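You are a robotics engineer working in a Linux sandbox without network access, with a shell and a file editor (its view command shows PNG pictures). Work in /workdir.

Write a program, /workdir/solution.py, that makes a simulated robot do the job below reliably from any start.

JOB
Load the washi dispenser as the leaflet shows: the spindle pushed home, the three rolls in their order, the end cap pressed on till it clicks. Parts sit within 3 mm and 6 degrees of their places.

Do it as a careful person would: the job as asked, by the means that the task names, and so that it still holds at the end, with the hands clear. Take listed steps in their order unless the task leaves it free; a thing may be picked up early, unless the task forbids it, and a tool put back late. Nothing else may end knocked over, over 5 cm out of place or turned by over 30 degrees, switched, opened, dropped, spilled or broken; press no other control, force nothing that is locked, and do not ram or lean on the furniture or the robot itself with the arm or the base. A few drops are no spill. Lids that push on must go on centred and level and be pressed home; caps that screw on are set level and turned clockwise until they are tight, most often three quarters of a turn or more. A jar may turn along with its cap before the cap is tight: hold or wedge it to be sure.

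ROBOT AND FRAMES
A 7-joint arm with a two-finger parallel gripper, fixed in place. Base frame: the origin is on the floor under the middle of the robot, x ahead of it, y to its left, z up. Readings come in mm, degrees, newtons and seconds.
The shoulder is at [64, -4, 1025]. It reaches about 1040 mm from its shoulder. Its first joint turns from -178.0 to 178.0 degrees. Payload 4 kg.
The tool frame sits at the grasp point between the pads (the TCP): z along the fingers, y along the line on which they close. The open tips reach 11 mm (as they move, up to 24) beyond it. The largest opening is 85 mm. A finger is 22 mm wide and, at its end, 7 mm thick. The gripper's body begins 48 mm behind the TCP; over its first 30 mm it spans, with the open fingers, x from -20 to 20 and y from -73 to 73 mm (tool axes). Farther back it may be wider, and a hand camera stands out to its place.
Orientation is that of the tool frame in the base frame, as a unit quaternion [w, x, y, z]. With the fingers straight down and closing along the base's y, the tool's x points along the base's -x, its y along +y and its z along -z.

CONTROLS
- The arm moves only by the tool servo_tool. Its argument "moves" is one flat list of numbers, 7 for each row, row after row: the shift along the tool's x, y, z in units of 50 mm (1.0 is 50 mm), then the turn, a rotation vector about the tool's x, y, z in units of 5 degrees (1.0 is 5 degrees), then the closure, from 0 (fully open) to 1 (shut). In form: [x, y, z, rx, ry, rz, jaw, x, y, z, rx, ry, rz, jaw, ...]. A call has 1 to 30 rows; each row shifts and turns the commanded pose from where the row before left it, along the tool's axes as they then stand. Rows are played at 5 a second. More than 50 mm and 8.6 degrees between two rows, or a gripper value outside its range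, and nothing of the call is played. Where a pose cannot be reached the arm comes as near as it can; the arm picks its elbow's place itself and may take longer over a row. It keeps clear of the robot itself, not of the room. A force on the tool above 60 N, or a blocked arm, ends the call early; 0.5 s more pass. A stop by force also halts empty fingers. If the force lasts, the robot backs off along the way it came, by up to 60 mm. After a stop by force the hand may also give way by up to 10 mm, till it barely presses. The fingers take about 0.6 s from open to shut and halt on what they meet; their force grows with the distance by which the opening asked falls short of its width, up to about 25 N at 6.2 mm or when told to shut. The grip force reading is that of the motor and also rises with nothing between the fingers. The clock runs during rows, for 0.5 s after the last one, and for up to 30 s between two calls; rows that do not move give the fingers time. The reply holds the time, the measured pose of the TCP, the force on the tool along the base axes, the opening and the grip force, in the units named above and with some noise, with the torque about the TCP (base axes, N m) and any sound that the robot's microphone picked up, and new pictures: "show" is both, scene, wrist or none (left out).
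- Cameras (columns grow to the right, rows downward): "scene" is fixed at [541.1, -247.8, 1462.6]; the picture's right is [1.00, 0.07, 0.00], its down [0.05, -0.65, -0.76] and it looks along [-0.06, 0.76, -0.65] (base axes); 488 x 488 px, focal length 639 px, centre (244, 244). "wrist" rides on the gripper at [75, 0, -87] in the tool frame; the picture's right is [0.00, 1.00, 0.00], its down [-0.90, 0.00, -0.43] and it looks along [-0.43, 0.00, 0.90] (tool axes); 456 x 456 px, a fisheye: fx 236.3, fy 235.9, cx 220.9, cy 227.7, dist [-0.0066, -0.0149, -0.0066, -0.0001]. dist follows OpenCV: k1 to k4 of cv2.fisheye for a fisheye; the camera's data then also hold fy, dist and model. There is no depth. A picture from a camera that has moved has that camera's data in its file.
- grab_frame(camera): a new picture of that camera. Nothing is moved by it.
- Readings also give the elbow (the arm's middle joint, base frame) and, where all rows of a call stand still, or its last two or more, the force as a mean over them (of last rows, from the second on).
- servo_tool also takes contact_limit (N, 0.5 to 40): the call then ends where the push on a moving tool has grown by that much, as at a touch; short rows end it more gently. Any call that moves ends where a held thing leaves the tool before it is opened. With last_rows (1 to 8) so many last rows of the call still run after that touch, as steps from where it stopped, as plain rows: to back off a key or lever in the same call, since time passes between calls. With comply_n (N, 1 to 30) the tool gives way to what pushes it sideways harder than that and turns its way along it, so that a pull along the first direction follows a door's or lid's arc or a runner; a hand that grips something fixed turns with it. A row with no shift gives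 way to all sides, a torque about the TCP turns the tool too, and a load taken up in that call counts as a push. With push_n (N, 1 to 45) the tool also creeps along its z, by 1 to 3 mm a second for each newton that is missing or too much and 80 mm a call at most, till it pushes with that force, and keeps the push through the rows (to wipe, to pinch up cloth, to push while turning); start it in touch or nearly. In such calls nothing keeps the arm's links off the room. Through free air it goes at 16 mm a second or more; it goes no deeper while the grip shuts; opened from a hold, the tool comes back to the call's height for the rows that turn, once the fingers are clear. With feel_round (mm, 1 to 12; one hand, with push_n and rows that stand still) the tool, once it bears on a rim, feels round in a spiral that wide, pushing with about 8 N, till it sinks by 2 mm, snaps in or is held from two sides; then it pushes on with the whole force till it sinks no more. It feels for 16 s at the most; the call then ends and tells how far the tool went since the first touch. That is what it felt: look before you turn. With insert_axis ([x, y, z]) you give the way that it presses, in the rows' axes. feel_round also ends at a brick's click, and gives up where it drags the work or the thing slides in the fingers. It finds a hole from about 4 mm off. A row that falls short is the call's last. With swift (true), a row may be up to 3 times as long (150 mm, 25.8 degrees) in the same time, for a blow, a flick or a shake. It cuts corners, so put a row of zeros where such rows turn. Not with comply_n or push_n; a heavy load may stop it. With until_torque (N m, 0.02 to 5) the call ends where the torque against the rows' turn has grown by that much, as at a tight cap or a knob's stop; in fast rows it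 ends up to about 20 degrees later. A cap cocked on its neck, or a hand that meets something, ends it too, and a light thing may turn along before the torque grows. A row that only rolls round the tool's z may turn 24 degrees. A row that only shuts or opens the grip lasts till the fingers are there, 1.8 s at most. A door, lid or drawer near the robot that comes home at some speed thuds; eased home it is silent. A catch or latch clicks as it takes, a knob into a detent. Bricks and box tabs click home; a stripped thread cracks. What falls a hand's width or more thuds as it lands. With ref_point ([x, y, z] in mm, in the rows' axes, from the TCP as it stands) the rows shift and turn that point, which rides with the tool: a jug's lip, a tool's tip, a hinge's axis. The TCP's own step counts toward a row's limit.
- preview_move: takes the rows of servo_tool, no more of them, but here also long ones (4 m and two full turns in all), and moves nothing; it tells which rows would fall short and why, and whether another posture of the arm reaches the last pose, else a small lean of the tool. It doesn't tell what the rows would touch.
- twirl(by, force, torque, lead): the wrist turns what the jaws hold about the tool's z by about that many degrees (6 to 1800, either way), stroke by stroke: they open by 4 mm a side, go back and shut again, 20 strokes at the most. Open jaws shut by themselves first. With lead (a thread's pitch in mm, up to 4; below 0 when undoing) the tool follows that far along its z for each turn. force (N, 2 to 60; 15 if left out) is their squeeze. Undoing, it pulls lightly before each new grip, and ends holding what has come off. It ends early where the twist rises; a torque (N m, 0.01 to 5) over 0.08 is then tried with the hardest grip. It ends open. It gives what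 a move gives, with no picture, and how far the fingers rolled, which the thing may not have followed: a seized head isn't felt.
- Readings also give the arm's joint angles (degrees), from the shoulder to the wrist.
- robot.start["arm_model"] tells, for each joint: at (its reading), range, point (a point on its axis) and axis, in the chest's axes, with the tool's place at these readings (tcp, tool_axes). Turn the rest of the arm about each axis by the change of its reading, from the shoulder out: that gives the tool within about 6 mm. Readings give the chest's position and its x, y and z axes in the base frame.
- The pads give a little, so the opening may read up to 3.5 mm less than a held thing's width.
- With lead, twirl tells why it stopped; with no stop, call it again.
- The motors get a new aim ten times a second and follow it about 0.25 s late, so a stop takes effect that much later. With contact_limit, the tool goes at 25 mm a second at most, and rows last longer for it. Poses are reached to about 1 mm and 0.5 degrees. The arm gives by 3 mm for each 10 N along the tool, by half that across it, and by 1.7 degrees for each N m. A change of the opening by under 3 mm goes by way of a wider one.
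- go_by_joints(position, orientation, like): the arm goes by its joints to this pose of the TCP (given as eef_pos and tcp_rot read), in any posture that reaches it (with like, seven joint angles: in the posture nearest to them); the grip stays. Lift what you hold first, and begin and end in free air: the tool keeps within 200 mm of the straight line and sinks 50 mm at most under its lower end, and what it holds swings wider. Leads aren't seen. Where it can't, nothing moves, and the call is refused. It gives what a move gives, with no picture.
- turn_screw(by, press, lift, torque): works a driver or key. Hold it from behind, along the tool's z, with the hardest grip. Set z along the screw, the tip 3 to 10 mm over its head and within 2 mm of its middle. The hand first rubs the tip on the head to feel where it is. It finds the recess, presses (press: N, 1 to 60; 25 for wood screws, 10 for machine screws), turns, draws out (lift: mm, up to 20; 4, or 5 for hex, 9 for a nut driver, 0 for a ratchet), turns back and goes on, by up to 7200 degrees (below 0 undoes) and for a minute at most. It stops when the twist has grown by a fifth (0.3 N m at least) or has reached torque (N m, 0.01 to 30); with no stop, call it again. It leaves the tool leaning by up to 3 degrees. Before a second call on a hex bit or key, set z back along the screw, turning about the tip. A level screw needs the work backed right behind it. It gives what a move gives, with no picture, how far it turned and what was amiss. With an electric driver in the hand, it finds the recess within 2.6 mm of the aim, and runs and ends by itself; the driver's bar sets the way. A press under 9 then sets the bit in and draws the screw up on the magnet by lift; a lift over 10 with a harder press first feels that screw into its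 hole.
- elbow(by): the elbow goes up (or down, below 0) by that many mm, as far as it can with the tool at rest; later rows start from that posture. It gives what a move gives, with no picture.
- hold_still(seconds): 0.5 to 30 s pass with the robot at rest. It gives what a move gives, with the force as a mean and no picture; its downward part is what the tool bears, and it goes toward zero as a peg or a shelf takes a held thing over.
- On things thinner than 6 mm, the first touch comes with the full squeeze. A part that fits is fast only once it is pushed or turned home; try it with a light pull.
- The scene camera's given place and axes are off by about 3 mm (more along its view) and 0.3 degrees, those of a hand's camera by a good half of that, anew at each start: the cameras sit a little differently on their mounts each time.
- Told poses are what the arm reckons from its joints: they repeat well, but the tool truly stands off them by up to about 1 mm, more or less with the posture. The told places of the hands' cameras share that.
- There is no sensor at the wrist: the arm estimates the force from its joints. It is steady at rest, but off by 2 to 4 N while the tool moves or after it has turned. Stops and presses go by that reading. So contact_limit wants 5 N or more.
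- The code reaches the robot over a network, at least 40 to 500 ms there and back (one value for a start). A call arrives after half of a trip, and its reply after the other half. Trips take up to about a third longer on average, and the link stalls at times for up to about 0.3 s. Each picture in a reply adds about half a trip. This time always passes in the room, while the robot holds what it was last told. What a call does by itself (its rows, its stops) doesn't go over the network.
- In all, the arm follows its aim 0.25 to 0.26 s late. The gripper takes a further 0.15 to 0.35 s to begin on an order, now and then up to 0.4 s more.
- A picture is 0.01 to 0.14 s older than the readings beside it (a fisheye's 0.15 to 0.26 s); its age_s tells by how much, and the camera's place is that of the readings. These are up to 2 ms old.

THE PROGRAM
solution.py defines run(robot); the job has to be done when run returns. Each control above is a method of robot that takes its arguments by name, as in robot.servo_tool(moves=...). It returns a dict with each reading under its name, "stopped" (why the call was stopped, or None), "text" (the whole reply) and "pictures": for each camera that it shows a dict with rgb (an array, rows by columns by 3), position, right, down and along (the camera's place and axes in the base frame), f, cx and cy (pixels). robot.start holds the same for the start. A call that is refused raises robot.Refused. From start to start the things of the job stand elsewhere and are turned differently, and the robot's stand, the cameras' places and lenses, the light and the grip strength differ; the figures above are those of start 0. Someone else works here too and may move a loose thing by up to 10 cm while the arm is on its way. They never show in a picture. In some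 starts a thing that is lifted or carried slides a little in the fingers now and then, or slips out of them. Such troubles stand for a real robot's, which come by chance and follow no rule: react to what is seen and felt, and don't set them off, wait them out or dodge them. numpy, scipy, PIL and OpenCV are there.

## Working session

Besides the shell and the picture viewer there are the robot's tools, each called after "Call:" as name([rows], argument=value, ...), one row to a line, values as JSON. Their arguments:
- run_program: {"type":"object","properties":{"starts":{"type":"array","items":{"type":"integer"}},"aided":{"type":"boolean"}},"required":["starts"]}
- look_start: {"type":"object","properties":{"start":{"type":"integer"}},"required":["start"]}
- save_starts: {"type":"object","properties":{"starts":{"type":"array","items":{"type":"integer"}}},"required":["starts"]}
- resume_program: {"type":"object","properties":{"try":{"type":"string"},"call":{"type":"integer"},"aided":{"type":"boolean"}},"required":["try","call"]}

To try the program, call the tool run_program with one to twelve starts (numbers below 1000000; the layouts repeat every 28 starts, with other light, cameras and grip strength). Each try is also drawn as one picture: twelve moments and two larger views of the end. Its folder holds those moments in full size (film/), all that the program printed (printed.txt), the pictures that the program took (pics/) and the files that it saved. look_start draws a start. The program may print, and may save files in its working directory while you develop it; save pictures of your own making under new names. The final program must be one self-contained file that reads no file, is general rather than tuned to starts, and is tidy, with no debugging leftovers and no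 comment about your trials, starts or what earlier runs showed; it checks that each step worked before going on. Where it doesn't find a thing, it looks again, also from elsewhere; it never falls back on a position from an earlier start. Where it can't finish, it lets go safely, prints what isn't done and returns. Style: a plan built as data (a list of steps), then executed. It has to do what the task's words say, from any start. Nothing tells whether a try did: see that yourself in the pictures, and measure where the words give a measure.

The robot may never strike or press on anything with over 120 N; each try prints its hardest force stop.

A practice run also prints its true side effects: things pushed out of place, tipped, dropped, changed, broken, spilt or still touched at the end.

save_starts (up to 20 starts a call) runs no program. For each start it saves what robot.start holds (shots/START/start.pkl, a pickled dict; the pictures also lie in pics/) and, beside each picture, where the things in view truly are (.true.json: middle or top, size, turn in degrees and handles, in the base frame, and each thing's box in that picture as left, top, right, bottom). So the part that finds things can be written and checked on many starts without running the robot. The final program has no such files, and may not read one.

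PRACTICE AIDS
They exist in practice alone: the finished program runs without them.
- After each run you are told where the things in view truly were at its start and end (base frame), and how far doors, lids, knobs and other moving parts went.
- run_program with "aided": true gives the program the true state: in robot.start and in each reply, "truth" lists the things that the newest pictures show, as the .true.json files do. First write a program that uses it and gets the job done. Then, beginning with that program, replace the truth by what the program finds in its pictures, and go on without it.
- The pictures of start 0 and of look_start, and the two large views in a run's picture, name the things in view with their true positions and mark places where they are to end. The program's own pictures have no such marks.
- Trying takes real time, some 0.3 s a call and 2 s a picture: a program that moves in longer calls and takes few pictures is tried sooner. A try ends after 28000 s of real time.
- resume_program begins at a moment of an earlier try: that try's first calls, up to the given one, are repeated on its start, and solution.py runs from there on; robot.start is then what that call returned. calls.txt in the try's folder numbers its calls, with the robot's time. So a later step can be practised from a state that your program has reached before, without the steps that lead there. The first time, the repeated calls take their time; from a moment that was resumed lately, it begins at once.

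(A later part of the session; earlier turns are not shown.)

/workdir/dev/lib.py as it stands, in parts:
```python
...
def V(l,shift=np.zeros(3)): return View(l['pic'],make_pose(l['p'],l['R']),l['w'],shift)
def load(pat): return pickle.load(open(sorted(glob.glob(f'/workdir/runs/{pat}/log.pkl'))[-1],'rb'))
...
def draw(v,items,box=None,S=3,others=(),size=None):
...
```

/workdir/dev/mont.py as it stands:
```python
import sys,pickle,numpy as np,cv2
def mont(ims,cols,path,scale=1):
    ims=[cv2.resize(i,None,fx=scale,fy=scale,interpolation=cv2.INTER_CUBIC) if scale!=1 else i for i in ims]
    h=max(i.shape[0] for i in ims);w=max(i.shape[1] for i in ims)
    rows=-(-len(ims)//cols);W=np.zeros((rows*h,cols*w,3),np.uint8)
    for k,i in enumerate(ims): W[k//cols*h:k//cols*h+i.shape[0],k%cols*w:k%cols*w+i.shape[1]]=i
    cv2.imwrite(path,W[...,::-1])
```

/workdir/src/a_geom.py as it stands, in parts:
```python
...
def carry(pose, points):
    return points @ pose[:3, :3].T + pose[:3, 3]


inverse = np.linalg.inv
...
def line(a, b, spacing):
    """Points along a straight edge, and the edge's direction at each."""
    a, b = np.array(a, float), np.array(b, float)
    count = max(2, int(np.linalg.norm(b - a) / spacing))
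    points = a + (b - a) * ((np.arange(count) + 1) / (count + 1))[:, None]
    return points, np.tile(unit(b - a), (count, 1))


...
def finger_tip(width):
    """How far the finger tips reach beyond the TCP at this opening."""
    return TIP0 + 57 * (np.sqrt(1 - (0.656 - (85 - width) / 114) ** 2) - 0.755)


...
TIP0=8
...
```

```bash
cd /workdir; ls src dev runs; cat src/a_geom.py
```

```text
dev:
base.py
cstat.py
dimfit.py
e1.py
e2.py
e3.py
e4.py
e5.py
lib.py
mont.py
t1.py

runs:
003_start2
004_start15
005_start15
006_start19
007_start13
008_start28
008_start29
008_start30
008_start31
008_start32
008_start33
008_start34
008_start35
008_start36
008_start37
008_start38
008_start41

src:
a_geom.py
b_vision.py
"""Load the washi dispenser: spindle, pink, green and purple roll, end cap.

Lengths are in mm and angles in degrees; a pose is a 4 x 4 matrix. Each part has its axis along
its own x, which points away from the dispenser's tower once the part is in place. The
dispenser's frame sits in the mouth of its socket, so that every place is a point on its x axis.
"""
from dataclasses import dataclass, field
from functools import cached_property

import cv2
import numpy as np
from scipy.spatial.transform import Rotation

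X, Y, Z = np.eye(3)
TABLE = 740.0          # height of the table top
SOCKET_HEIGHT = 58.0   # of the socket's axis over the table
BASE_HEIGHT = 20.0     # of the dispenser's base plate


# ---------------------------------------------------------------- poses

def unit(v):
    return v / (np.linalg.norm(v, axis=-1, keepdims=True) + 1e-12)


def level(v):
    """The horizontal direction of v."""
    return unit(v * (1, 1, 0))


def heading(angle):
    return np.array([np.cos(np.radians(angle)), np.sin(np.radians(angle)), 0.0])


def bearing(v):
    return np.degrees(np.arctan2(v[1], v[0]))


def wrap(angle):
    return (angle + 180) % 360 - 180


def turn(rotation_vector):
    return Rotation.from_rotvec(rotation_vector, degrees=True).as_matrix()


def turn_between(a, b):
    """The rotation vector, in the axes of pose a, that leads to the axes of pose b."""
    return Rotation.from_matrix(a[:3, :3].T @ b[:3, :3]).as_rotvec(degrees=True)


def make_pose(position=(0, 0, 0), axes=np.eye(3)):
    pose = np.eye(4)
    pose[:3, :3], pose[:3, 3] = axes, position
    return pose


def axis_pose(position, axis, up=Z):
    """A pose with its x along axis and its z as near to up as may be."""
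    side = unit(np.cross(up, axis))
    return make_pose(position, np.column_stack([axis, side, np.cross(axis, side)]))


def nudge(six):
    """The pose that a shift (three numbers) and a rotation vector (three more) stand for."""
    return make_pose(six[:3], turn(six[3:]))


def shifted(pose, by):
    return make_pose(pose[:3, 3] + by, pose[:3, :3])


def carry(pose, points):
    return points @ pose[:3, :3].T + pose[:3, 3]


inverse = np.linalg.inv


# ---------------------------------------------------------------- shapes

def line(a, b, spacing):
    """Points along a straight edge, and the edge's direction at each."""
    a, b = np.array(a, float), np.array(b, float)
    count = max(2, int(np.linalg.norm(b - a) / spacing))
    points = a + (b - a) * ((np.arange(count) + 1) / (count + 1))[:, None]
    return points, np.tile(unit(b - a), (count, 1))


def circle(x, radius, arc=(0, 360), spacing=2.0):
    """Points along a circle round the x axis, and its direction at each."""
    count = int(np.radians(arc[1] - arc[0]) * radius / spacing)
    a = np.radians(arc[0] + (arc[1] - arc[0]) * (np.arange(count) + 0.5) / count)
    return (np.column_stack([np.full(count, x), radius * np.cos(a), radius * np.sin(a)]),
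            np.column_stack([0 * a, -np.sin(a), np.cos(a)]))


def slab(start, step, low, high):
    """Where rays enter and leave the space between two planes."""
    step = np.where(np.abs(step) < 1e-9, 1e-9, step)
    a, b = (low - start) / step, (high - start) / step
    return np.minimum(a, b), np.maximum(a, b)


SKIN = 0.3  # solids hide what lies deeper in or behind them than this


@dataclass
class Block:
    low: tuple
    high: tuple

    def hides(self, points, eye):
        enter, leave = slab(points, eye - points, np.add(self.low, SKIN), np.subtract(self.high, SKIN))
        return np.maximum(enter.max(1), 0) < np.minimum(leave.min(1), 1)

    def edges(self, spacing, along=(0, 1, 2)):
        ends = np.array([self.low, self.high], float)
        corners = [np.array([i, j, k]) for i in (0, 1) for j in (0, 1) for k in (0, 1)]
        return [line(ends[c, range(3)], ends[c + np.eye(3, dtype=int)[axis], range(3)], spacing)
                for axis in along for c in corners if not c[axis]]


@dataclass
class Rod:
    """A cylinder round the x axis, with a through bore or without."""
    x0: float
    x1: float
    radius: float
    bore: float = 0.0

    def hides(self, points, eye):
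        step = eye - points
        enter, leave = slab(points[:, 0], step[:, 0], self.x0 + SKIN, self.x1 - SKIN)
        enter, leave = np.maximum(enter, 0), np.minimum(leave, 1)
        p, d = points[:, 1:], step[:, 1:]
        nearest = np.clip(-(p * d).sum(1) / ((d * d).sum(1) + 1e-9), enter, leave)
        near, first, last = (np.linalg.norm(p + d * t[:, None], axis=1) for t in (nearest, enter, leave))
        return (enter < leave) & (near < self.radius - SKIN) & (np.maximum(first, last) > self.bore)

    def flanks(self, eye):
        """The two straight lines that bound the rod as seen from eye."""
        distance = np.hypot(eye[1], eye[2])
        if distance < 1.5 * self.radius:
            return []
        angles = np.arctan2(eye[2], eye[1]) + np.array([1, -1]) * np.arccos(self.radius / distance)
        return [line((self.x0, y, z), (self.x1, y, z), 2.0)
                for y, z in self.radius * np.column_stack([np.cos(angles), np.sin(angles)])]

    def skin(self):
        """Points spread over the rod's side."""
        count = max(2, int((self.x1 - self.x0) / 6))
        return np.vstack([circle(x, self.radius, spacing=4.0)[0]
                          for x in np.linspace(self.x0 + 2.5, self.x1 - 2.5, count)])


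@dataclass(eq=False)
class Shape:
    name: str
    solids: list
    edges: list                                  # (points, directions) of each sharp edge
    patches: dict = field(default_factory=dict)  # colour: points on the surface that have it
    shading: float = 0.6                         # weight of brightness, beside hue, in its edges

    def hides(self, points, eye):
        return np.any([solid.hides(points, eye) for solid in self.solids], axis=0)

    def outline(self, eye):
        """The edge points that face eye (given in the shape's frame), and their directions."""
        edges = self.edges + [e for s in self.solids if isinstance(s, Rod) for e in s.flanks(eye)]
        points, directions = (np.vstack(part) for part in zip(*edges))
        seen = ~self.hides(points, eye)
        return points[seen], directions[seen]


def grid(xs, ys, zs):
    return np.stack(np.meshgrid(xs, ys, zs), -1).reshape(-1, 3).astype(float)


def roll_shape(colour):
    body = Rod(-7.5, 7.5, 19.0, bore=13.8)
    rims = [circle(x, r) for x in (-7.5, 7.5) for r in (19.0, 13.5)]
    faces = [circle(x, 16.3, spacing=4.0)[0] for x in (-7.5, 7.5)]
    return Shape(f"{colour} roll", [body], rims, {colour: np.vstack([body.skin(), *faces])}, shading=0.15)


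def cap_shape():
    body = Rod(-7.3, 6.0, 19.0)
    rims = [circle(-7.3, 19.0), circle(6.0, 19.0), circle(-7.5, 5.2, spacing=1.5)]
    faces = [circle(x, 13.0, spacing=8.0)[0] for x in (-7.5, 7.5)]
    return Shape("end cap", [body], rims, {"white": np.vstack([body.skin(), *faces])})


def spindle_shape():
    tenon, body, peg = Rod(-19.5, 0.5, 8.0), Rod(0.0, 46.3, 12.0), Rod(46.0, 55.5, 5.0)
    rims = [circle(-19.5, 7.7), circle(0.0, 12.0), circle(46.3, 12.0), circle(55.6, 4.7, spacing=1.5)]
    return Shape("spindle", [tenon, body, peg], rims, {"wood": np.vstack([tenon.skin(), body.skin()])}, 0.4)


def dispenser_shape():
    top = BASE_HEIGHT - SOCKET_HEIGHT
    base = Block((-29.3, -64.3, -SOCKET_HEIGHT), (79.3, 39.3, top - 0.7))
    blade = Block((0.3, -61.0, top - 1), (55.3, -57.0, top + 16))
    post = Block((-25.0, -19.5, top - 1), (0.0, 19.5, -10.0))
    head = Rod(-25.0, 0.0, 22.0)
    rims = [circle(-25.0, 22.0, (-20, 200)), circle(0.0, 22.0, (-20, 200)), circle(0.0, 8.2, spacing=1.5)]
    return Shape("dispenser", [base, blade, post, head],
                 base.edges(3.0, (0, 1)) + blade.edges(2.5, (0,)) + blade.edges(2.5, (2,)) + rims,
                 {"white": np.vstack([grid(range(-20, 75, 15), range(-48, 35, 15), [top]), head.skin()]),
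                  "pink": grid(range(4, 55, 4), [-60.5, -57.5], [top + 16])})


def finger_tip(width):
    """How far the finger tips reach beyond the TCP at this opening."""
    return TIP0 + 57 * (np.sqrt(1 - (0.656 - (85 - width) / 114) ** 2) - 0.755)


def hand_shape(width):
    """The gripper in the tool frame; its edges are those of the pads' inner faces."""
    tip, half = finger_tip(width), width / 2
    solids, edges = [Block((-20, -45, -80), (20, 45, -48)), Block((-37, -45, -140), (37, 45, -68))], []
    for side in (1, -1):
        def block(x, y0, y1, z0, z1):
            return Block((-x, min(side * y0, side * y1), z0), (x, max(side * y0, side * y1), z1))
        solids += [block(11, half, half + 7, tip - 38, tip), block(11, half + 6, half + 16, tip - 40, tip - 15),
                   block(14, half, 75, tip - 55, tip - 38), block(19, 0.5 * half + 5, 75, -80, tip - 54)]
        y = side * half
        edges += [line((-11, y, tip), (11, y, tip), 1.5), line((11, y, tip), (11, y + side * 6, tip), 1.0),
                  line((-11, y, tip), (-11, y, tip - 30), 2.0), line((11, y, tip), (11, y, tip - 30), 3.0)]
    return Shape("hand", solids, edges)

TIP0=8
DISPENSER, SPINDLE, CAP = dispenser_shape(), spindle_shape(), cap_shape()
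PINK, GREEN, PURPLE = (roll_shape(colour) for colour in ("pink", "green", "purple"))
```

```bash
cd /workdir; cat src/b_vision.py; cat dev/lib.py; cat dev/base.py
```

```text
# ---------------------------------------------------------------- pictures

HUES = {"pink": (0.42, 0.12), "green": (-0.26, -0.19), "purple": (0.19, 0.36), "wood": (0.19, -0.31)}
EDGE_BINS = 8


def sample(image, pixels):
    """The image's values at pixels of any array shape, interpolated."""
    where = pixels.reshape(-1, pixels.shape[-2], 2).astype(np.float32)
    values = cv2.remap(image, where, None, cv2.INTER_LINEAR, borderMode=cv2.BORDER_REPLICATE)
    return values.reshape(pixels.shape[:-1] + image.shape[2:])


class View:
    """A picture of the hand camera, with the pose and the opening of the hand that took it."""

    def __init__(self, picture, tool, width, camera_shift=np.zeros(3)):
        self.rgb = picture["rgb"].astype(np.float32)
        self.tool, self.hand = tool, hand_shape(width)
        axes = Rotation.from_matrix(np.column_stack([picture[k] for k in ("right", "down", "along")]))
        self.axes = axes.as_matrix()
        self.eye = picture["position"] + tool[:3, :3] @ camera_shift
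        self.focal = np.array([picture["f"], picture["fy"]])
        self.centre = np.array([picture["cx"], picture["cy"]])
        self.lens = np.append(np.array(picture["dist"])[::-1], 1)

    def project(self, points):
        q = (points - self.eye) @ self.axes
        radius = np.hypot(q[:, 0], q[:, 1]) + 1e-9
        angle = np.arctan2(radius, q[:, 2])
        return self.centre + self.focal * q[:, :2] * (angle * np.polyval(self.lens, angle ** 2) / radius)[:, None]

    def on_plane(self, pixels, height):
        """Where the rays of these pixels meet a level plane; far away if they don't."""
        q = (pixels - self.centre) / self.focal
        radius = np.hypot(q[:, 0], q[:, 1]) + 1e-9
        angle = radius
        for _ in range(4):
            angle = radius / np.polyval(self.lens, np.minimum(angle, 1.2) ** 2)
        rays = np.column_stack([q * (np.sin(angle) / radius)[:, None], np.cos(angle)]) @ self.axes.T
        return self.eye + rays * ((height - self.eye[2]) / np.minimum(rays[:, 2], -1e-3))[:, None]

    def shows(self, points, others=()):
        """Which points lie in the picture, hidden neither by the hand nor by others (shape, pose)."""
        pixels = self.project(points)
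        seen = (np.linalg.norm(pixels - self.centre, axis=1) < 225) & (np.abs(pixels - 227.5) < 220).all(1)
        for shape, pose in [(self.hand, self.tool), *others]:
            back = inverse(pose)
            seen &= ~shape.hides(carry(back, points), carry(back, self.eye))
        return seen

    def outline(self, shape, pose, others=()):
        """A shape's visible edge points (own frame), their pixels and normals, and the share in view."""
        points, directions = shape.outline(carry(inverse(pose), self.eye))
        seen = self.shows(carry(pose, points), others)
        points, directions = points[seen], directions[seen]
        pixels = self.project(carry(pose, points))
        along = unit(self.project(carry(pose, points + 0.1 * directions)) - pixels)
        return points, pixels, along[:, ::-1] * (-1, 1), seen.mean()

    @cached_property
    def grey(self):
        """The colour of the table: that of the even, pale areas that fill most of the picture."""
        smooth = cv2.GaussianBlur(self.rgb, (0, 0), 1.5)[30:300:3, 60:400:3].reshape(-1, 3) + 4
        hue = np.log(smooth[:, [0, 2]] / smooth[:, [1]])
        pale = smooth[(np.abs(hue) < 0.22).all(1) & (smooth.mean(1) > 45) & (smooth.max(1) < 250)]
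        return np.median(pale / pale.mean(1, keepdims=True), axis=0) * np.percentile(pale.mean(1), 35)

    @cached_property
    def channels(self):
        """Brightness and two opponent colours, in units of the table's brightness."""
        r, g, b = np.moveaxis(self.rgb / self.grey.astype(np.float32), 2, 0)
        return np.dstack([(r + g + b) / 3, r - g, b - (r + g) / 2])

    @cached_property
    def colours(self):
        """For each colour, how surely each pixel has it (0 to 1)."""
        logs = np.log((cv2.GaussianBlur(self.rgb, (0, 0), 0.8) + 6) / (self.grey + 6)).astype(np.float32)
        hue, light = logs[..., [0, 2]] - logs[..., [1]], logs.mean(2)
        strength = np.linalg.norm(hue, axis=2) + 1e-6
        maps = {"white": np.clip(light / 0.3, 0, 1) * np.clip((0.27 - strength) / 0.1, 0, 1)}
        for name, wanted in HUES.items():
            likeness = np.clip((hue @ unit(np.array(wanted)) / strength - 0.84) / 0.09, 0, 1)
            maps[name] = (likeness * np.clip((strength - 0.1) / 0.1, 0, 1)).astype(np.float32)
        return maps

    def edge_image(self, shading):
        return self.channels * np.float32([shading, 1, 1])

    def edge_maps(self, shading):
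        """For each direction, how clear an edge across it is near each pixel (0 to 1)."""
        image = cv2.GaussianBlur(self.edge_image(shading), (0, 0), 0.9)
        dy, dx = np.gradient(image, axis=(0, 1))
        whole = np.sqrt((dx ** 2 + dy ** 2).sum(2)) + 1e-6
        maps = []
        for angle in np.arange(EDGE_BINS) * np.pi / EDGE_BINS:
            across = np.linalg.norm(dx * np.cos(angle) + dy * np.sin(angle), axis=2)
            maps.append((across / whole) ** 6 * across ** 2 / (across ** 2 + 0.022 ** 2))
        return np.array(maps, np.float32)


# ---------------------------------------------------------------- fitting shapes to pictures

def nearest_edges(image, pixels, normals, reach):
    """How far along each normal the clearest edge within reach lies, and whether there is one."""
    pitch = 0.25
    steps = np.arange(-reach - 2.5, reach + 2.6, pitch)
    across = pixels[:, None] + normals[:, None] * steps[:, None]
    along = (normals[:, ::-1] * (1, -1))[:, None]
    profile = np.mean([sample(image, across + k * along) for k in (-1.2, 0, 1.2)], axis=0)
    offsets = np.arange(-8, 9) * pitch
    kernel = offsets * np.exp(-0.5 * (offsets / 0.7) ** 2)
    slope = np.linalg.norm(cv2.filter2D(profile, -1, kernel[None] / (kernel @ offsets)), axis=2)
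    left, middle, right = slope[:, :-2], slope[:, 1:-1], slope[:, 2:]
    steps = steps[1:-1]
    peaks = (middle > left) & (middle >= right) & (np.abs(steps) <= reach) & (middle > 0.012)
    best = np.where(peaks, np.sqrt(middle) * np.exp(-(steps / reach) ** 2), 0).argmax(1)
    a, b, c, found = (v[np.arange(len(best)), best] for v in (left, middle, right, peaks))
    return steps[best] + pitch * np.clip(0.5 * (a - c) / (a - 2 * b + c - 1e-9), -1, 1), found


def fit(shape, views, guess, spread, others=(), reach=5.0, start=None):
    """Move a guessed pose till the shape's edges lie on those of the pictures.

    spread says how far off the guess may be, along and about the shape's own axes. The search
    begins at start, if given. Returns the pose and the share of its edges that the pictures show.
    """
    six = np.zeros(6)
    if start is not None:
        six = np.append(carry(inverse(guess), start[:3, 3]), turn_between(guess, start))
    prior = np.diag(1 / np.square(spread))
    images = [view.edge_image(shape.shading) for view in views]
    support = 0.0
    for band in np.append(np.geomspace(reach, 1.5, 6), [1.5, 1.5]):
        pose = guess @ nudge(six)
        slopes, misses, count = [], [], 0
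        for view, image in zip(views, images):
            points, pixels, normals, _ = view.outline(shape, pose, others)
            if len(points) < 8:
                continue
            offsets, found = nearest_edges(image, pixels, normals, band)
            moved = [view.project(carry(guess @ nudge(six + 0.01 * e), points)) for e in np.eye(6)]
            slopes.append(np.column_stack([((m - pixels) * normals).sum(1) / 0.01 for m in moved])[found])
            misses.append(offsets[found])
            count += len(points)
        if not count:
            return pose, 0.0
        slopes, misses, step = np.vstack(slopes), np.concatenate(misses), np.zeros(6)
        for _ in range(4):
            weighted = slopes.T / (1 + ((misses - slopes @ step) / (0.35 * band)) ** 2)
            step = np.linalg.solve(weighted @ slopes + prior, weighted @ misses - prior @ six)
        six = six + step
        support = (np.abs(misses - slopes @ step) < 0.8).sum() / count
    return guess @ nudge(six), support


class Matcher:
    """Rates poses of one shape in one picture by its edges and colours."""

    def __init__(self, shape, view, others=()):
        self.shape, self.view, self.others = shape, view, others
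        self.edges = view.edge_maps(shape.shading)

    def best_near(self, pose, radius=0):
        """The rating (None if out of view) and the pose after the best shift of up to radius pixels."""
        view, shape = self.view, self.shape
        _, pixels, normals, share = view.outline(shape, pose, self.others)
        if share < 0.6:
            return None, pose
        shifts = grid(range(-radius, radius + 1), range(-radius, radius + 1), [0])[:, :2].astype(int)

        def spots(at):
            return np.moveaxis(np.clip(np.rint(at).astype(int)[:, None] + shifts, 0, 455), 2, 0)[::-1]

        bins = np.rint(np.arctan2(normals[:, 1], normals[:, 0]) / np.pi * EDGE_BINS).astype(int) % EDGE_BINS
        rating = self.edges[(bins[:, None], *spots(pixels))].mean(0)
        for colour, points in shape.patches.items():
            points = carry(pose, points[~shape.hides(points, carry(inverse(pose), view.eye))])
            points = points[view.shows(points, self.others)]
            if len(points):
                rating = rating * np.sqrt(view.colours[colour][tuple(spots(view.project(points)))].mean(0))
        best = rating.argmax()
        pixel = view.project(pose[None, :3, 3]) + shifts[best]
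        return rating[best], make_pose(view.on_plane(pixel, pose[2, 3])[0], pose[:3, :3])
import sys,glob,pickle,numpy as np,cv2
sys.path.insert(0,'/workdir/dev')
from mont import mont
exec(''.join(open(f).read() for f in sorted(glob.glob('/workdir/src/*.py'))),globals())
np.set_printoptions(precision=2, suppress=True, linewidth=200)
def V(l,shift=np.zeros(3)): return View(l['pic'],make_pose(l['p'],l['R']),l['w'],shift)
def load(pat): return pickle.load(open(sorted(glob.glob(f'/workdir/runs/{pat}/log.pkl'))[-1],'rb'))
NAMES={DISPENSER:'washi dispenser',SPINDLE:'wooden spindle',PINK:'pink washi roll',GREEN:'green washi roll',PURPLE:'purple washi roll',CAP:'end cap'}
def tpose(T,sh):
    t=T[NAMES[sh]];c=np.array(t['centre'],float)
    if sh is DISPENSER: return axis_pose(c-25*heading(t['yaw'])+12.5*heading(t['yaw']+90)+Z*18,heading(t['yaw']))
    a=heading(t['yaw']-90)
    return axis_pose(c-a*(18 if sh is SPINDLE else 0),a)
def draw(v,items,box=None,S=3,others=(),size=None):
    if box is None:
        c=v.project(items[0][1][None,:3,3])[0].astype(int);h=size or 60
        c=c.clip(h,455-h);box=[c[0]-h,c[1]-h,c[0]+h,c[1]+h]
    box=np.array(box)
    im=cv2.resize(v.rgb[box[1]:box[3],box[0]:box[2]].astype(np.uint8),None,fx=S,fy=S,interpolation=cv2.INTER_CUBIC)
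    for sh,pose in items:
        _,uv,n,_=v.outline(sh,pose,others)
        if len(uv)<2: continue
        off,ok=nearest_edges(v.edge_image(sh.shading),uv,n,1.5)
        for q,k in zip(uv,ok&(abs(off)<.8)): cv2.circle(im,tuple(np.round((q-box[:2]+.5)*S-.5).astype(int)),1,(0,255,0) if k else (255,0,0),-1)
    return im
import numpy as np, pickle, time
from scipy.spatial.transform import Rotation as Rot
np.set_printoptions(precision=2, suppress=True, linewidth=200)
def R_of(q): return Rot.from_quat([q[1],q[2],q[3],q[0]]).as_matrix()
def down(yaw, tilt=0.0):
    """tool x along heading yaw (deg), fingers down; tilt about the tool y"""
    c,s=np.cos(np.radians(yaw)),np.sin(np.radians(yaw))
    R=np.array([[c,s,0],[s,-c,0],[0,0,-1.]])
    return R@Rot.from_euler('y',tilt,degrees=True).as_matrix()
def hv(y): return np.array([np.cos(np.radians(y)),np.sin(np.radians(y)),0.])
Z=np.array([0,0,1.])
class Arm:
    def __init__(s,robot):
        s.r=robot; s.jaw=0.0 if robot.start['width']>80 else 1.0; s.take(robot.start); s.log=[]; s.truth={}
        s.tr(robot.start); s.cp,s.cR=s.p.copy(),s.R.copy()
    def tr(s,o):
        t=o.get('truth')
        if t:
            if isinstance(t,dict): t=t.get('things',[])
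            for a in t: s.truth[a['name']]=a
    def take(s,o):
        s.o=o; s.p=np.array(o['eef_pos'],float); s.R=R_of(o['tcp_rot']); s.q=np.array(o['joint angles'])
    def call(s,rows,**kw):
        o=s.r.servo_tool(moves=[float(x) for r in rows for x in r],**kw); s.take(o); s.tr(o)
        for r in rows:
            s.cp=s.cp+s.cR@np.array(r[:3])*50; s.cR=s.cR@Rot.from_rotvec(np.radians(np.array(r[3:6])*5)).as_matrix()
        if o['stopped']: s.cp,s.cR=s.p.copy(),s.R.copy()
        return o
    def rows(s,p,R,step=40,astep=8,jaw=None):
        p=np.array(p,float)
        if jaw is not None: s.jaw=jaw
        rv=Rot.from_matrix(s.cR.T@R).as_rotvec()
        n=max(1,int(np.ceil(max(np.linalg.norm(p-s.cp)/step,np.degrees(np.linalg.norm(rv))/astep))))
        out=[];Rc=s.cR.copy();d=(p-s.cp)/n
        for i in range(n):
            out.append([*(Rc.T@d/50),*(np.degrees(rv)/n/5),s.jaw]); Rc=Rc@Rot.from_rotvec(rv/n).as_matrix()
        return out
    def go(s,p,R=None,step=40,astep=8,jaw=None,still=1,**kw):
        R=s.cR if R is None else R
        rows=s.rows(p,R,step,astep,jaw)+[[0]*6+[s.jaw]]*still
        while rows:
            o=s.call(rows[:30],**kw); rows=rows[30:]
            if o['stopped']: break
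        return o
    def turn_to(s,p,yaw,tilt=0):
        cur=np.degrees(np.arctan2(s.R[1,1],s.R[0,1]))+90
        d=(yaw-cur+180)%360-180
        az=np.degrees(np.arctan2(p[1],p[0])-np.arctan2(s.p[1],s.p[0]))
        q7=lambda d:s.q[6]+SG*(d-az)
        if abs(q7(d))>172: d-=360*np.sign(d)
        if abs(d)>120:
            s.go((s.p+p)/2,down(cur+d/2),still=0)
        return s.go(p,down(yaw,tilt))
    def snap(s,tag,cam='wrist'):
        o=s.r.grab_frame(camera=cam); s.tr(o)
        pic=o['pictures'][cam] if 'pictures' in o else o[cam]
        s.log.append(dict(tag=tag,cam=cam,pic=pic,p=s.p.copy(),R=s.R.copy(),truth=dict(s.truth),q=s.q.copy(),w=s.o['width']))
        return pic
    def save(s): pickle.dump(s.log,open('log.pkl','wb'))
SG=1
```

```bash
cd /workdir; cat dev/e4.py; cat dev/e5.py; cat dev/t1.py
```

```text
def jw(w): return 1-w/85
def run(robot):
    A=Arm(robot)
    T={k:dict(v) for k,v in A.truth.items()}
    d=T['washi dispenser']; u=hv(d['yaw']); v=hv(d['yaw']+90); H=np.array(d['centre'])-25*u+12.5*v; H[2]=798
    B=np.array([u,v,Z])
    def rep(t):
        o=A.o; print(t,'t',o['time_s'],'rel',B@(A.p-H),'cmd',B@(A.cp-H),'F',B@np.array(o.get('mean force',o['force'])),'w',o['width'],bool(o['stopped']),{k:o[k] for k in o if k not in KEYS and 'stopped' not in k})
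    KEYS=set(robot.start)|{"joints allow a turn about the tool's z of",'pictures','mean force'}
    for name,yo,off,dz,home,start in [('wooden spindle',-90,10,15,28,53),('pink washi roll',90,6,12,13.5,75),('green washi roll',-90,6,12,28.5,75),('purple washi roll',-90,6,12,43.5,75),('end cap',-90,6,12,61.5,75)]:
        t=T[name]; c=np.array(t['centre']); y=t['yaw']+yo; g=c+hv(y)*off+Z*dz
        A.turn_to(np.array([g[0],g[1],880]),y); A.go(g+Z*35,jaw=jw(58),still=3); A.snap('pre '+name)
        A.go(g,step=10,contact_limit=12)
        A.go(A.cp,jaw=1,still=3); A.snap('grip '+name)
        A.go(A.cp+Z*100); A.snap('lift '+name)
        p=H+u*start+Z*dz
        A.turn_to(np.array([p[0],p[1],880]),d['yaw']); A.go(p+Z*30,still=2); A.snap('above '+name);A.go(p,step=10,still=2); A.snap('front '+name); rep('front')
        e=B@(np.array(A.truth[name]['centre'])-H); print('truth',e)
        if abs(e[2])>1.2: A.go(A.cp-Z*e[2],still=2); A.snap('front '+name)
        if name!='end cap':
            A.go(A.cp-u*(start-home+4),step=3,still=0,contact_limit=5); rep('pushed')
            A.call([[0,0,0,0,0,0,1]]*3); rep('still')
        else:
            for i in range(20):
                A.call([[-.03,0,0,0,0,0,1]]+[[0,0,0,0,0,0,1]]*2); rep('cap')
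                if (B@np.array(A.o['mean force']))[0]>14: break
        A.snap('home '+name); print(A.truth[name],A.truth['washi dispenser'])
        A.go(A.cp,jaw=jw(58),still=3); A.go(A.cp+Z*50); A.snap('left '+name); print(A.truth[name],A.truth['washi dispenser'])
        A.go(A.cp+Z*30)
    A.save()
def run(robot):
    A=Arm(robot)
    for az in [45,27,9]:
        p=hv(az)*550+Z*950
        A.turn_to(p,az+90); A.go(p,still=1); A.snap('survey')
    L=A.truth.get('leaflet')
    if L and abs(L['centre'][0]-600)<1:
        c=np.array(L['centre']);t=hv(L['yaw']);n=hv(L['yaw']+90)
        for s,z,dist in [(160,790,165),(160,790,150),(50,800,170),(-100,800,190)]:
            pt=c+t*s-n*(72-(z-740)*.27);pt[2]=z
            R=down(L['yaw']-90,-35); p=pt-R@(np.array([75,0,-87.])+np.array([-.43,0,.9])*dist)
            A.turn_to(p+Z*60-n*30,L['yaw']-90); A.go(p+Z*60-n*30,R); A.go(p,R,still=2,contact_limit=10); print(A.p,p); A.snap('leaflet'); A.go(p+Z*60-n*30)
    A.save()
import lib
from lib import *
vs=[]
for s in range(28):
    d=pickle.load(open(f'/workdir/shots/{s}/start.pkl','rb'))
    q=d['tcp_rot'];vs.append([View(d['pictures']['wrist'],make_pose(d['eef_pos'],Rotation.from_quat(q[1:]+q[:1]).as_matrix()),d['width'])])
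for f in sorted(glob.glob('/workdir/runs/008*/log.pkl')):
    vs.append([V(l) for l in pickle.load(open(f,'rb'))[:3]])
for tip in [7,8,9,11]:
    lib.TIP0=tip;out=[];ims=[]
    for k,w in enumerate(vs):
        r=[]
        for v in w:
            v.hand=hand_shape(85.2)
            pose,s=fit(v.hand,[v],v.tool,[3,3,3,.01,.01,.01],reach=6);r.append([*carry(inverse(v.tool),pose[:3,3]),s])
        out.append(np.median(r,0))
        if tip==8 and len(w)>1: print(np.array(r).ravel())
        if k%5==0: ims.append(draw(v,[(v.hand,pose)],[90,240,350,350],2.5))
    out=np.array(out);print(tip,np.median(out,0),out.std(0))
    if tip==8: mont(ims,2,'/workdir/v/a.png')
```

View /workdir/v/a.png

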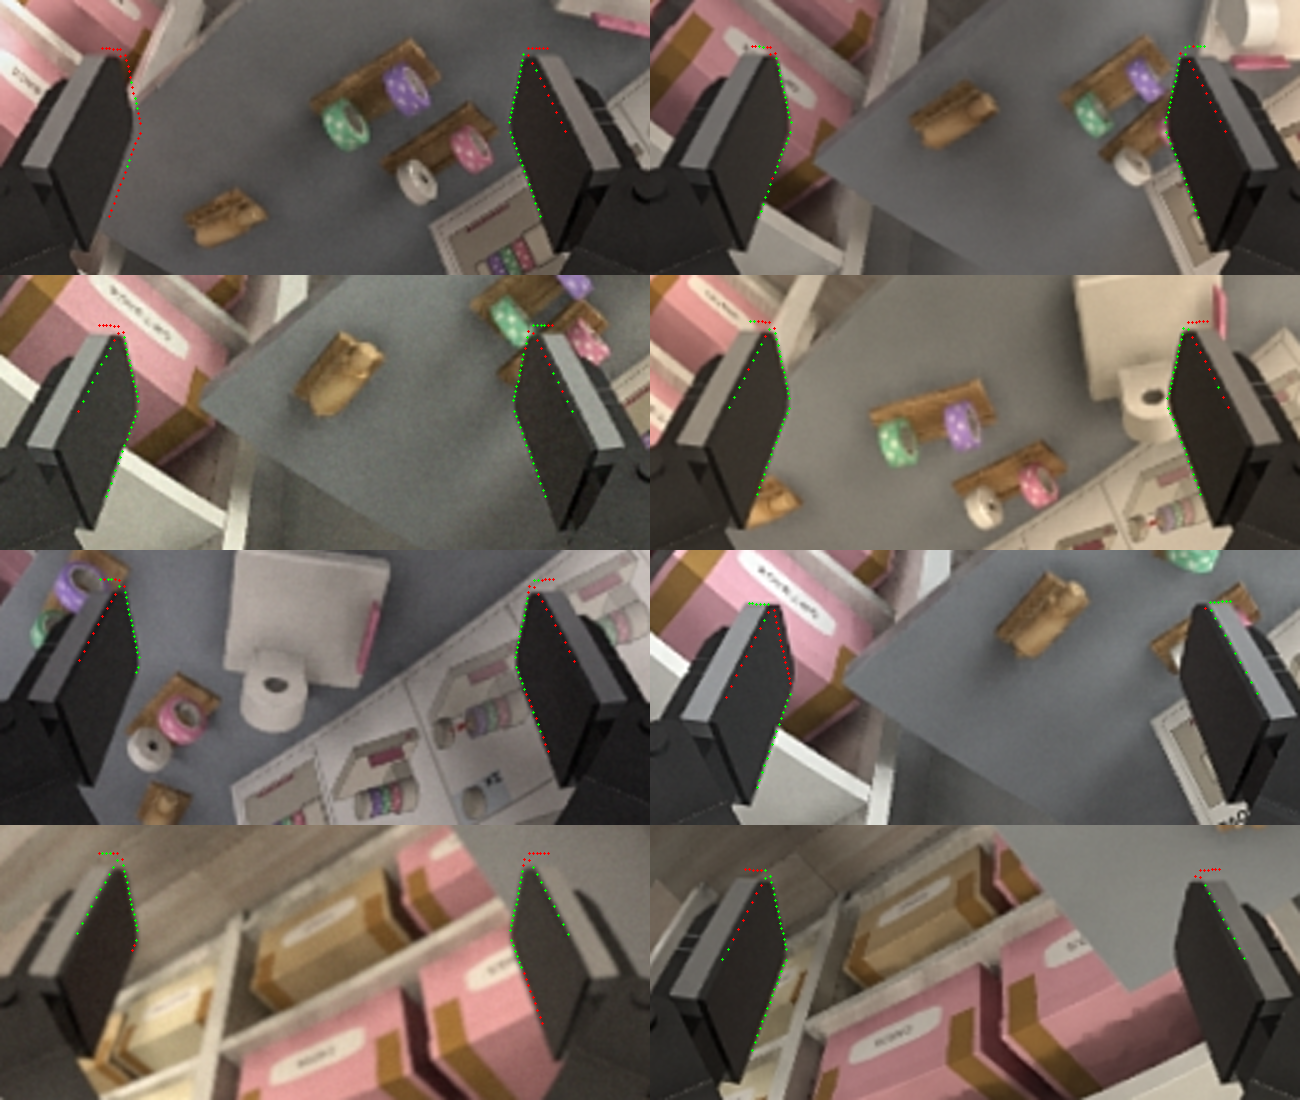

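```bash
cd /workdir; cat dev/mont.py; cat > dev/t2.py <<'E'
from lib import *
L=load('008_start28')[:3]+load('008_start33')[:3]
mont([l['pic']['rgb'] for l in L],3,'v/b.png')
L=load('007_start13');print([(i,l['tag']) for i,l in enumerate(L)])
E
python dev/t2.py; ls runs/007_start13 runs/007_start13/pics | head -30
```

```text
import sys,pickle,numpy as np,cv2
def mont(ims,cols,path,scale=1):
    ims=[cv2.resize(i,None,fx=scale,fy=scale,interpolation=cv2.INTER_CUBIC) if scale!=1 else i for i in ims]
    h=max(i.shape[0] for i in ims);w=max(i.shape[1] for i in ims)
    rows=-(-len(ims)//cols);W=np.zeros((rows*h,cols*w,3),np.uint8)
    for k,i in enumerate(ims): W[k//cols*h:k//cols*h+i.shape[0],k%cols*w:k%cols*w+i.shape[1]]=i
    cv2.imwrite(path,W[...,::-1])
[(0, 'pre wooden spindle'), (1, 'grip wooden spindle'), (2, 'lift wooden spindle'), (3, 'above wooden spindle'), (4, 'front wooden spindle'), (5, 'home wooden spindle'), (6, 'left wooden spindle'), (7, 'pre pink washi roll'), (8, 'grip pink washi roll'), (9, 'lift pink washi roll'), (10, 'above pink washi roll'), (11, 'front pink washi roll'), (12, 'home pink washi roll'), (13, 'left pink washi roll'), (14, 'pre green washi roll'), (15, 'grip green washi roll'), (16, 'lift green washi roll'), (17, 'above green washi roll'), (18, 'front green washi roll'), (19, 'front green washi roll'), (20, 'home green washi roll'), (21, 'left green washi roll'), (22, 'pre purple washi roll'), (23, 'grip purple washi roll'), (24, 'lift purple washi roll'), (25, 'above purple washi roll'), (26, 'front purple washi roll'), (27, 'home purple washi roll'), (28, 'left purple washi roll'), (29, 'pre end cap'), (30, 'grip end cap'), (31, 'lift end cap'), (32, 'above end cap'), (33, 'front end cap'), (34, 'front end cap'), (35, 'home end cap'),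 (36, 'left end cap')]
runs/007_start13:
calls.txt
film
film.png
log.pkl
pics
printed.txt
solution.py

runs/007_start13/pics:
000_scene.json
000_scene.png
000_wrist.json
000_wrist.png
005_wrist.json
005_wrist.png
009_wrist.json
009_wrist.png
011_wrist.json
011_wrist.png
015_wrist.json
015_wrist.png
017_wrist.json
017_wrist.png
021_wrist.json
021_wrist.png
025_wrist.json
025_wrist.png
030_wrist.json
030_wrist.png
```

View /workdir/start0/pics/000_scene.png

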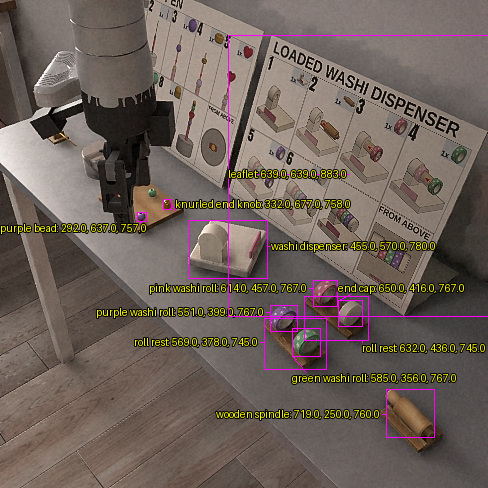

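```bash
cd /workdir; python - <<'E'
s=open('src/a_geom.py').read()
s=s.replace("return TIP0 + 57","return 11 + 57").replace("\nTIP0=8\n","\n\n")
s=s.replace("tip, half = finger_tip(width), width / 2\n","tip, half = finger_tip(width), width / 2 + 0.65\n")
s=s.replace('''        edges += [line((-11, y, tip), (11, y, tip), 1.5), line((11, y, tip), (11, y + side * 6, tip), 1.0),
                  line((-11, y, tip), (-11, y, tip - 30), 2.0), line((11, y, tip), (11, y, tip - 30), 3.0)]''','''        edges += [line((-10, y, tip), (6, y, tip), 1.0), line((-11, y, tip - 1), (-11, y, tip - 30), 1.5)]''')
s=s.replace("its edges are those of the pads' inner faces","its edges are the pads' outlines against the room")
open('src/a_geom.py','w').write(s)
E
cat > dev/t1.py <<'E'
import lib
from lib import *
ims=[]
for f in sorted(glob.glob('/workdir/runs/008*/log.pkl')):
    L=pickle.load(open(f,'rb'))[:3];r=[]
    m=dict(L[0]);m['pic']=dict(m['pic'],rgb=np.mean([l['pic']['rgb'] for l in L],0))
    for v in [V(l) for l in L+[m]]:
        pose,s=fit(v.hand,[v],v.tool,[3,3,3,.01,.01,.01],reach=6);r.append([*carry(inverse(v.tool),pose[:3,3]),s])
    print(f[-18:-8],np.array(r).ravel())
    ims.append(draw(v,[(v.hand,pose)],[90,240,350,350],2))
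mont(ims[:8],2,'/workdir/v/a.png')
E
python dev/t1.py
```

```text
08_start28 [0.82 0.41 2.33 1.   0.47 0.2  2.63 0.9  0.43 0.43 2.44 1.   0.83 0.4  2.38 1.  ]
08_start29 [-1.36 -1.62 -0.52  1.   -1.56 -1.62 -0.7   1.   -1.64 -1.7  -0.74  1.   -1.4  -1.62 -0.56  1.  ]
08_start30 [-0.81 -0.7   5.28  1.   -0.73 -0.67  5.29  1.   -0.63 -0.39  5.3   0.97 -0.82 -0.71  5.31  1.  ]
08_start31 [0.31 1.89 1.04 1.   0.23 2.11 1.07 0.91 0.24 2.1  1.07 1.   0.34 1.9  1.07 1.  ]
08_start32 [ 0.28 -2.53  1.29  1.    0.29 -2.47  1.26  0.94 -0.04 -2.63  1.05  1.    0.31 -2.55  1.31  1.  ]
08_start33 [-2.49  0.88  2.15  1.   -2.91  1.22  1.95  1.   -2.56  0.71  1.85  1.   -2.54  0.85  2.15  1.  ]
08_start34 [0.91 1.04 1.23 1.   0.17 0.35 2.12 0.53 0.62 0.49 0.96 0.71 0.46 0.71 1.98 0.73]
08_start35 [-0.61  0.42 -1.17  0.98 -0.76  0.29 -1.2   1.   -0.89  0.78 -1.06  1.   -0.59  0.39 -1.1   1.  ]
08_start36 [ 0.28 -0.81  2.05  0.98 -0.01 -0.56  2.05  0.88  0.28 -0.5   1.92  0.98  0.2  -0.79  2.1   0.98]
08_start37 [-0.75  0.59  3.03  0.94 -0.7   0.75  3.24  0.99 -1.02  0.9   3.06  1.   -0.67  0.6   3.08  1.  ]
08_start38 [-1.2  -0.48 -0.19  0.8  -2.   -0.42 -0.15  0.78 -1.6  -0.44 -0.73  0.72 -2.04 -0.1   0.63  0.61]
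08_start41 [-0.35  0.06 -0.28  1.    0.02 -0.02  0.01  1.    0.1   0.18  0.17  1.   -0.33  0.06 -0.27  1.  ]
```

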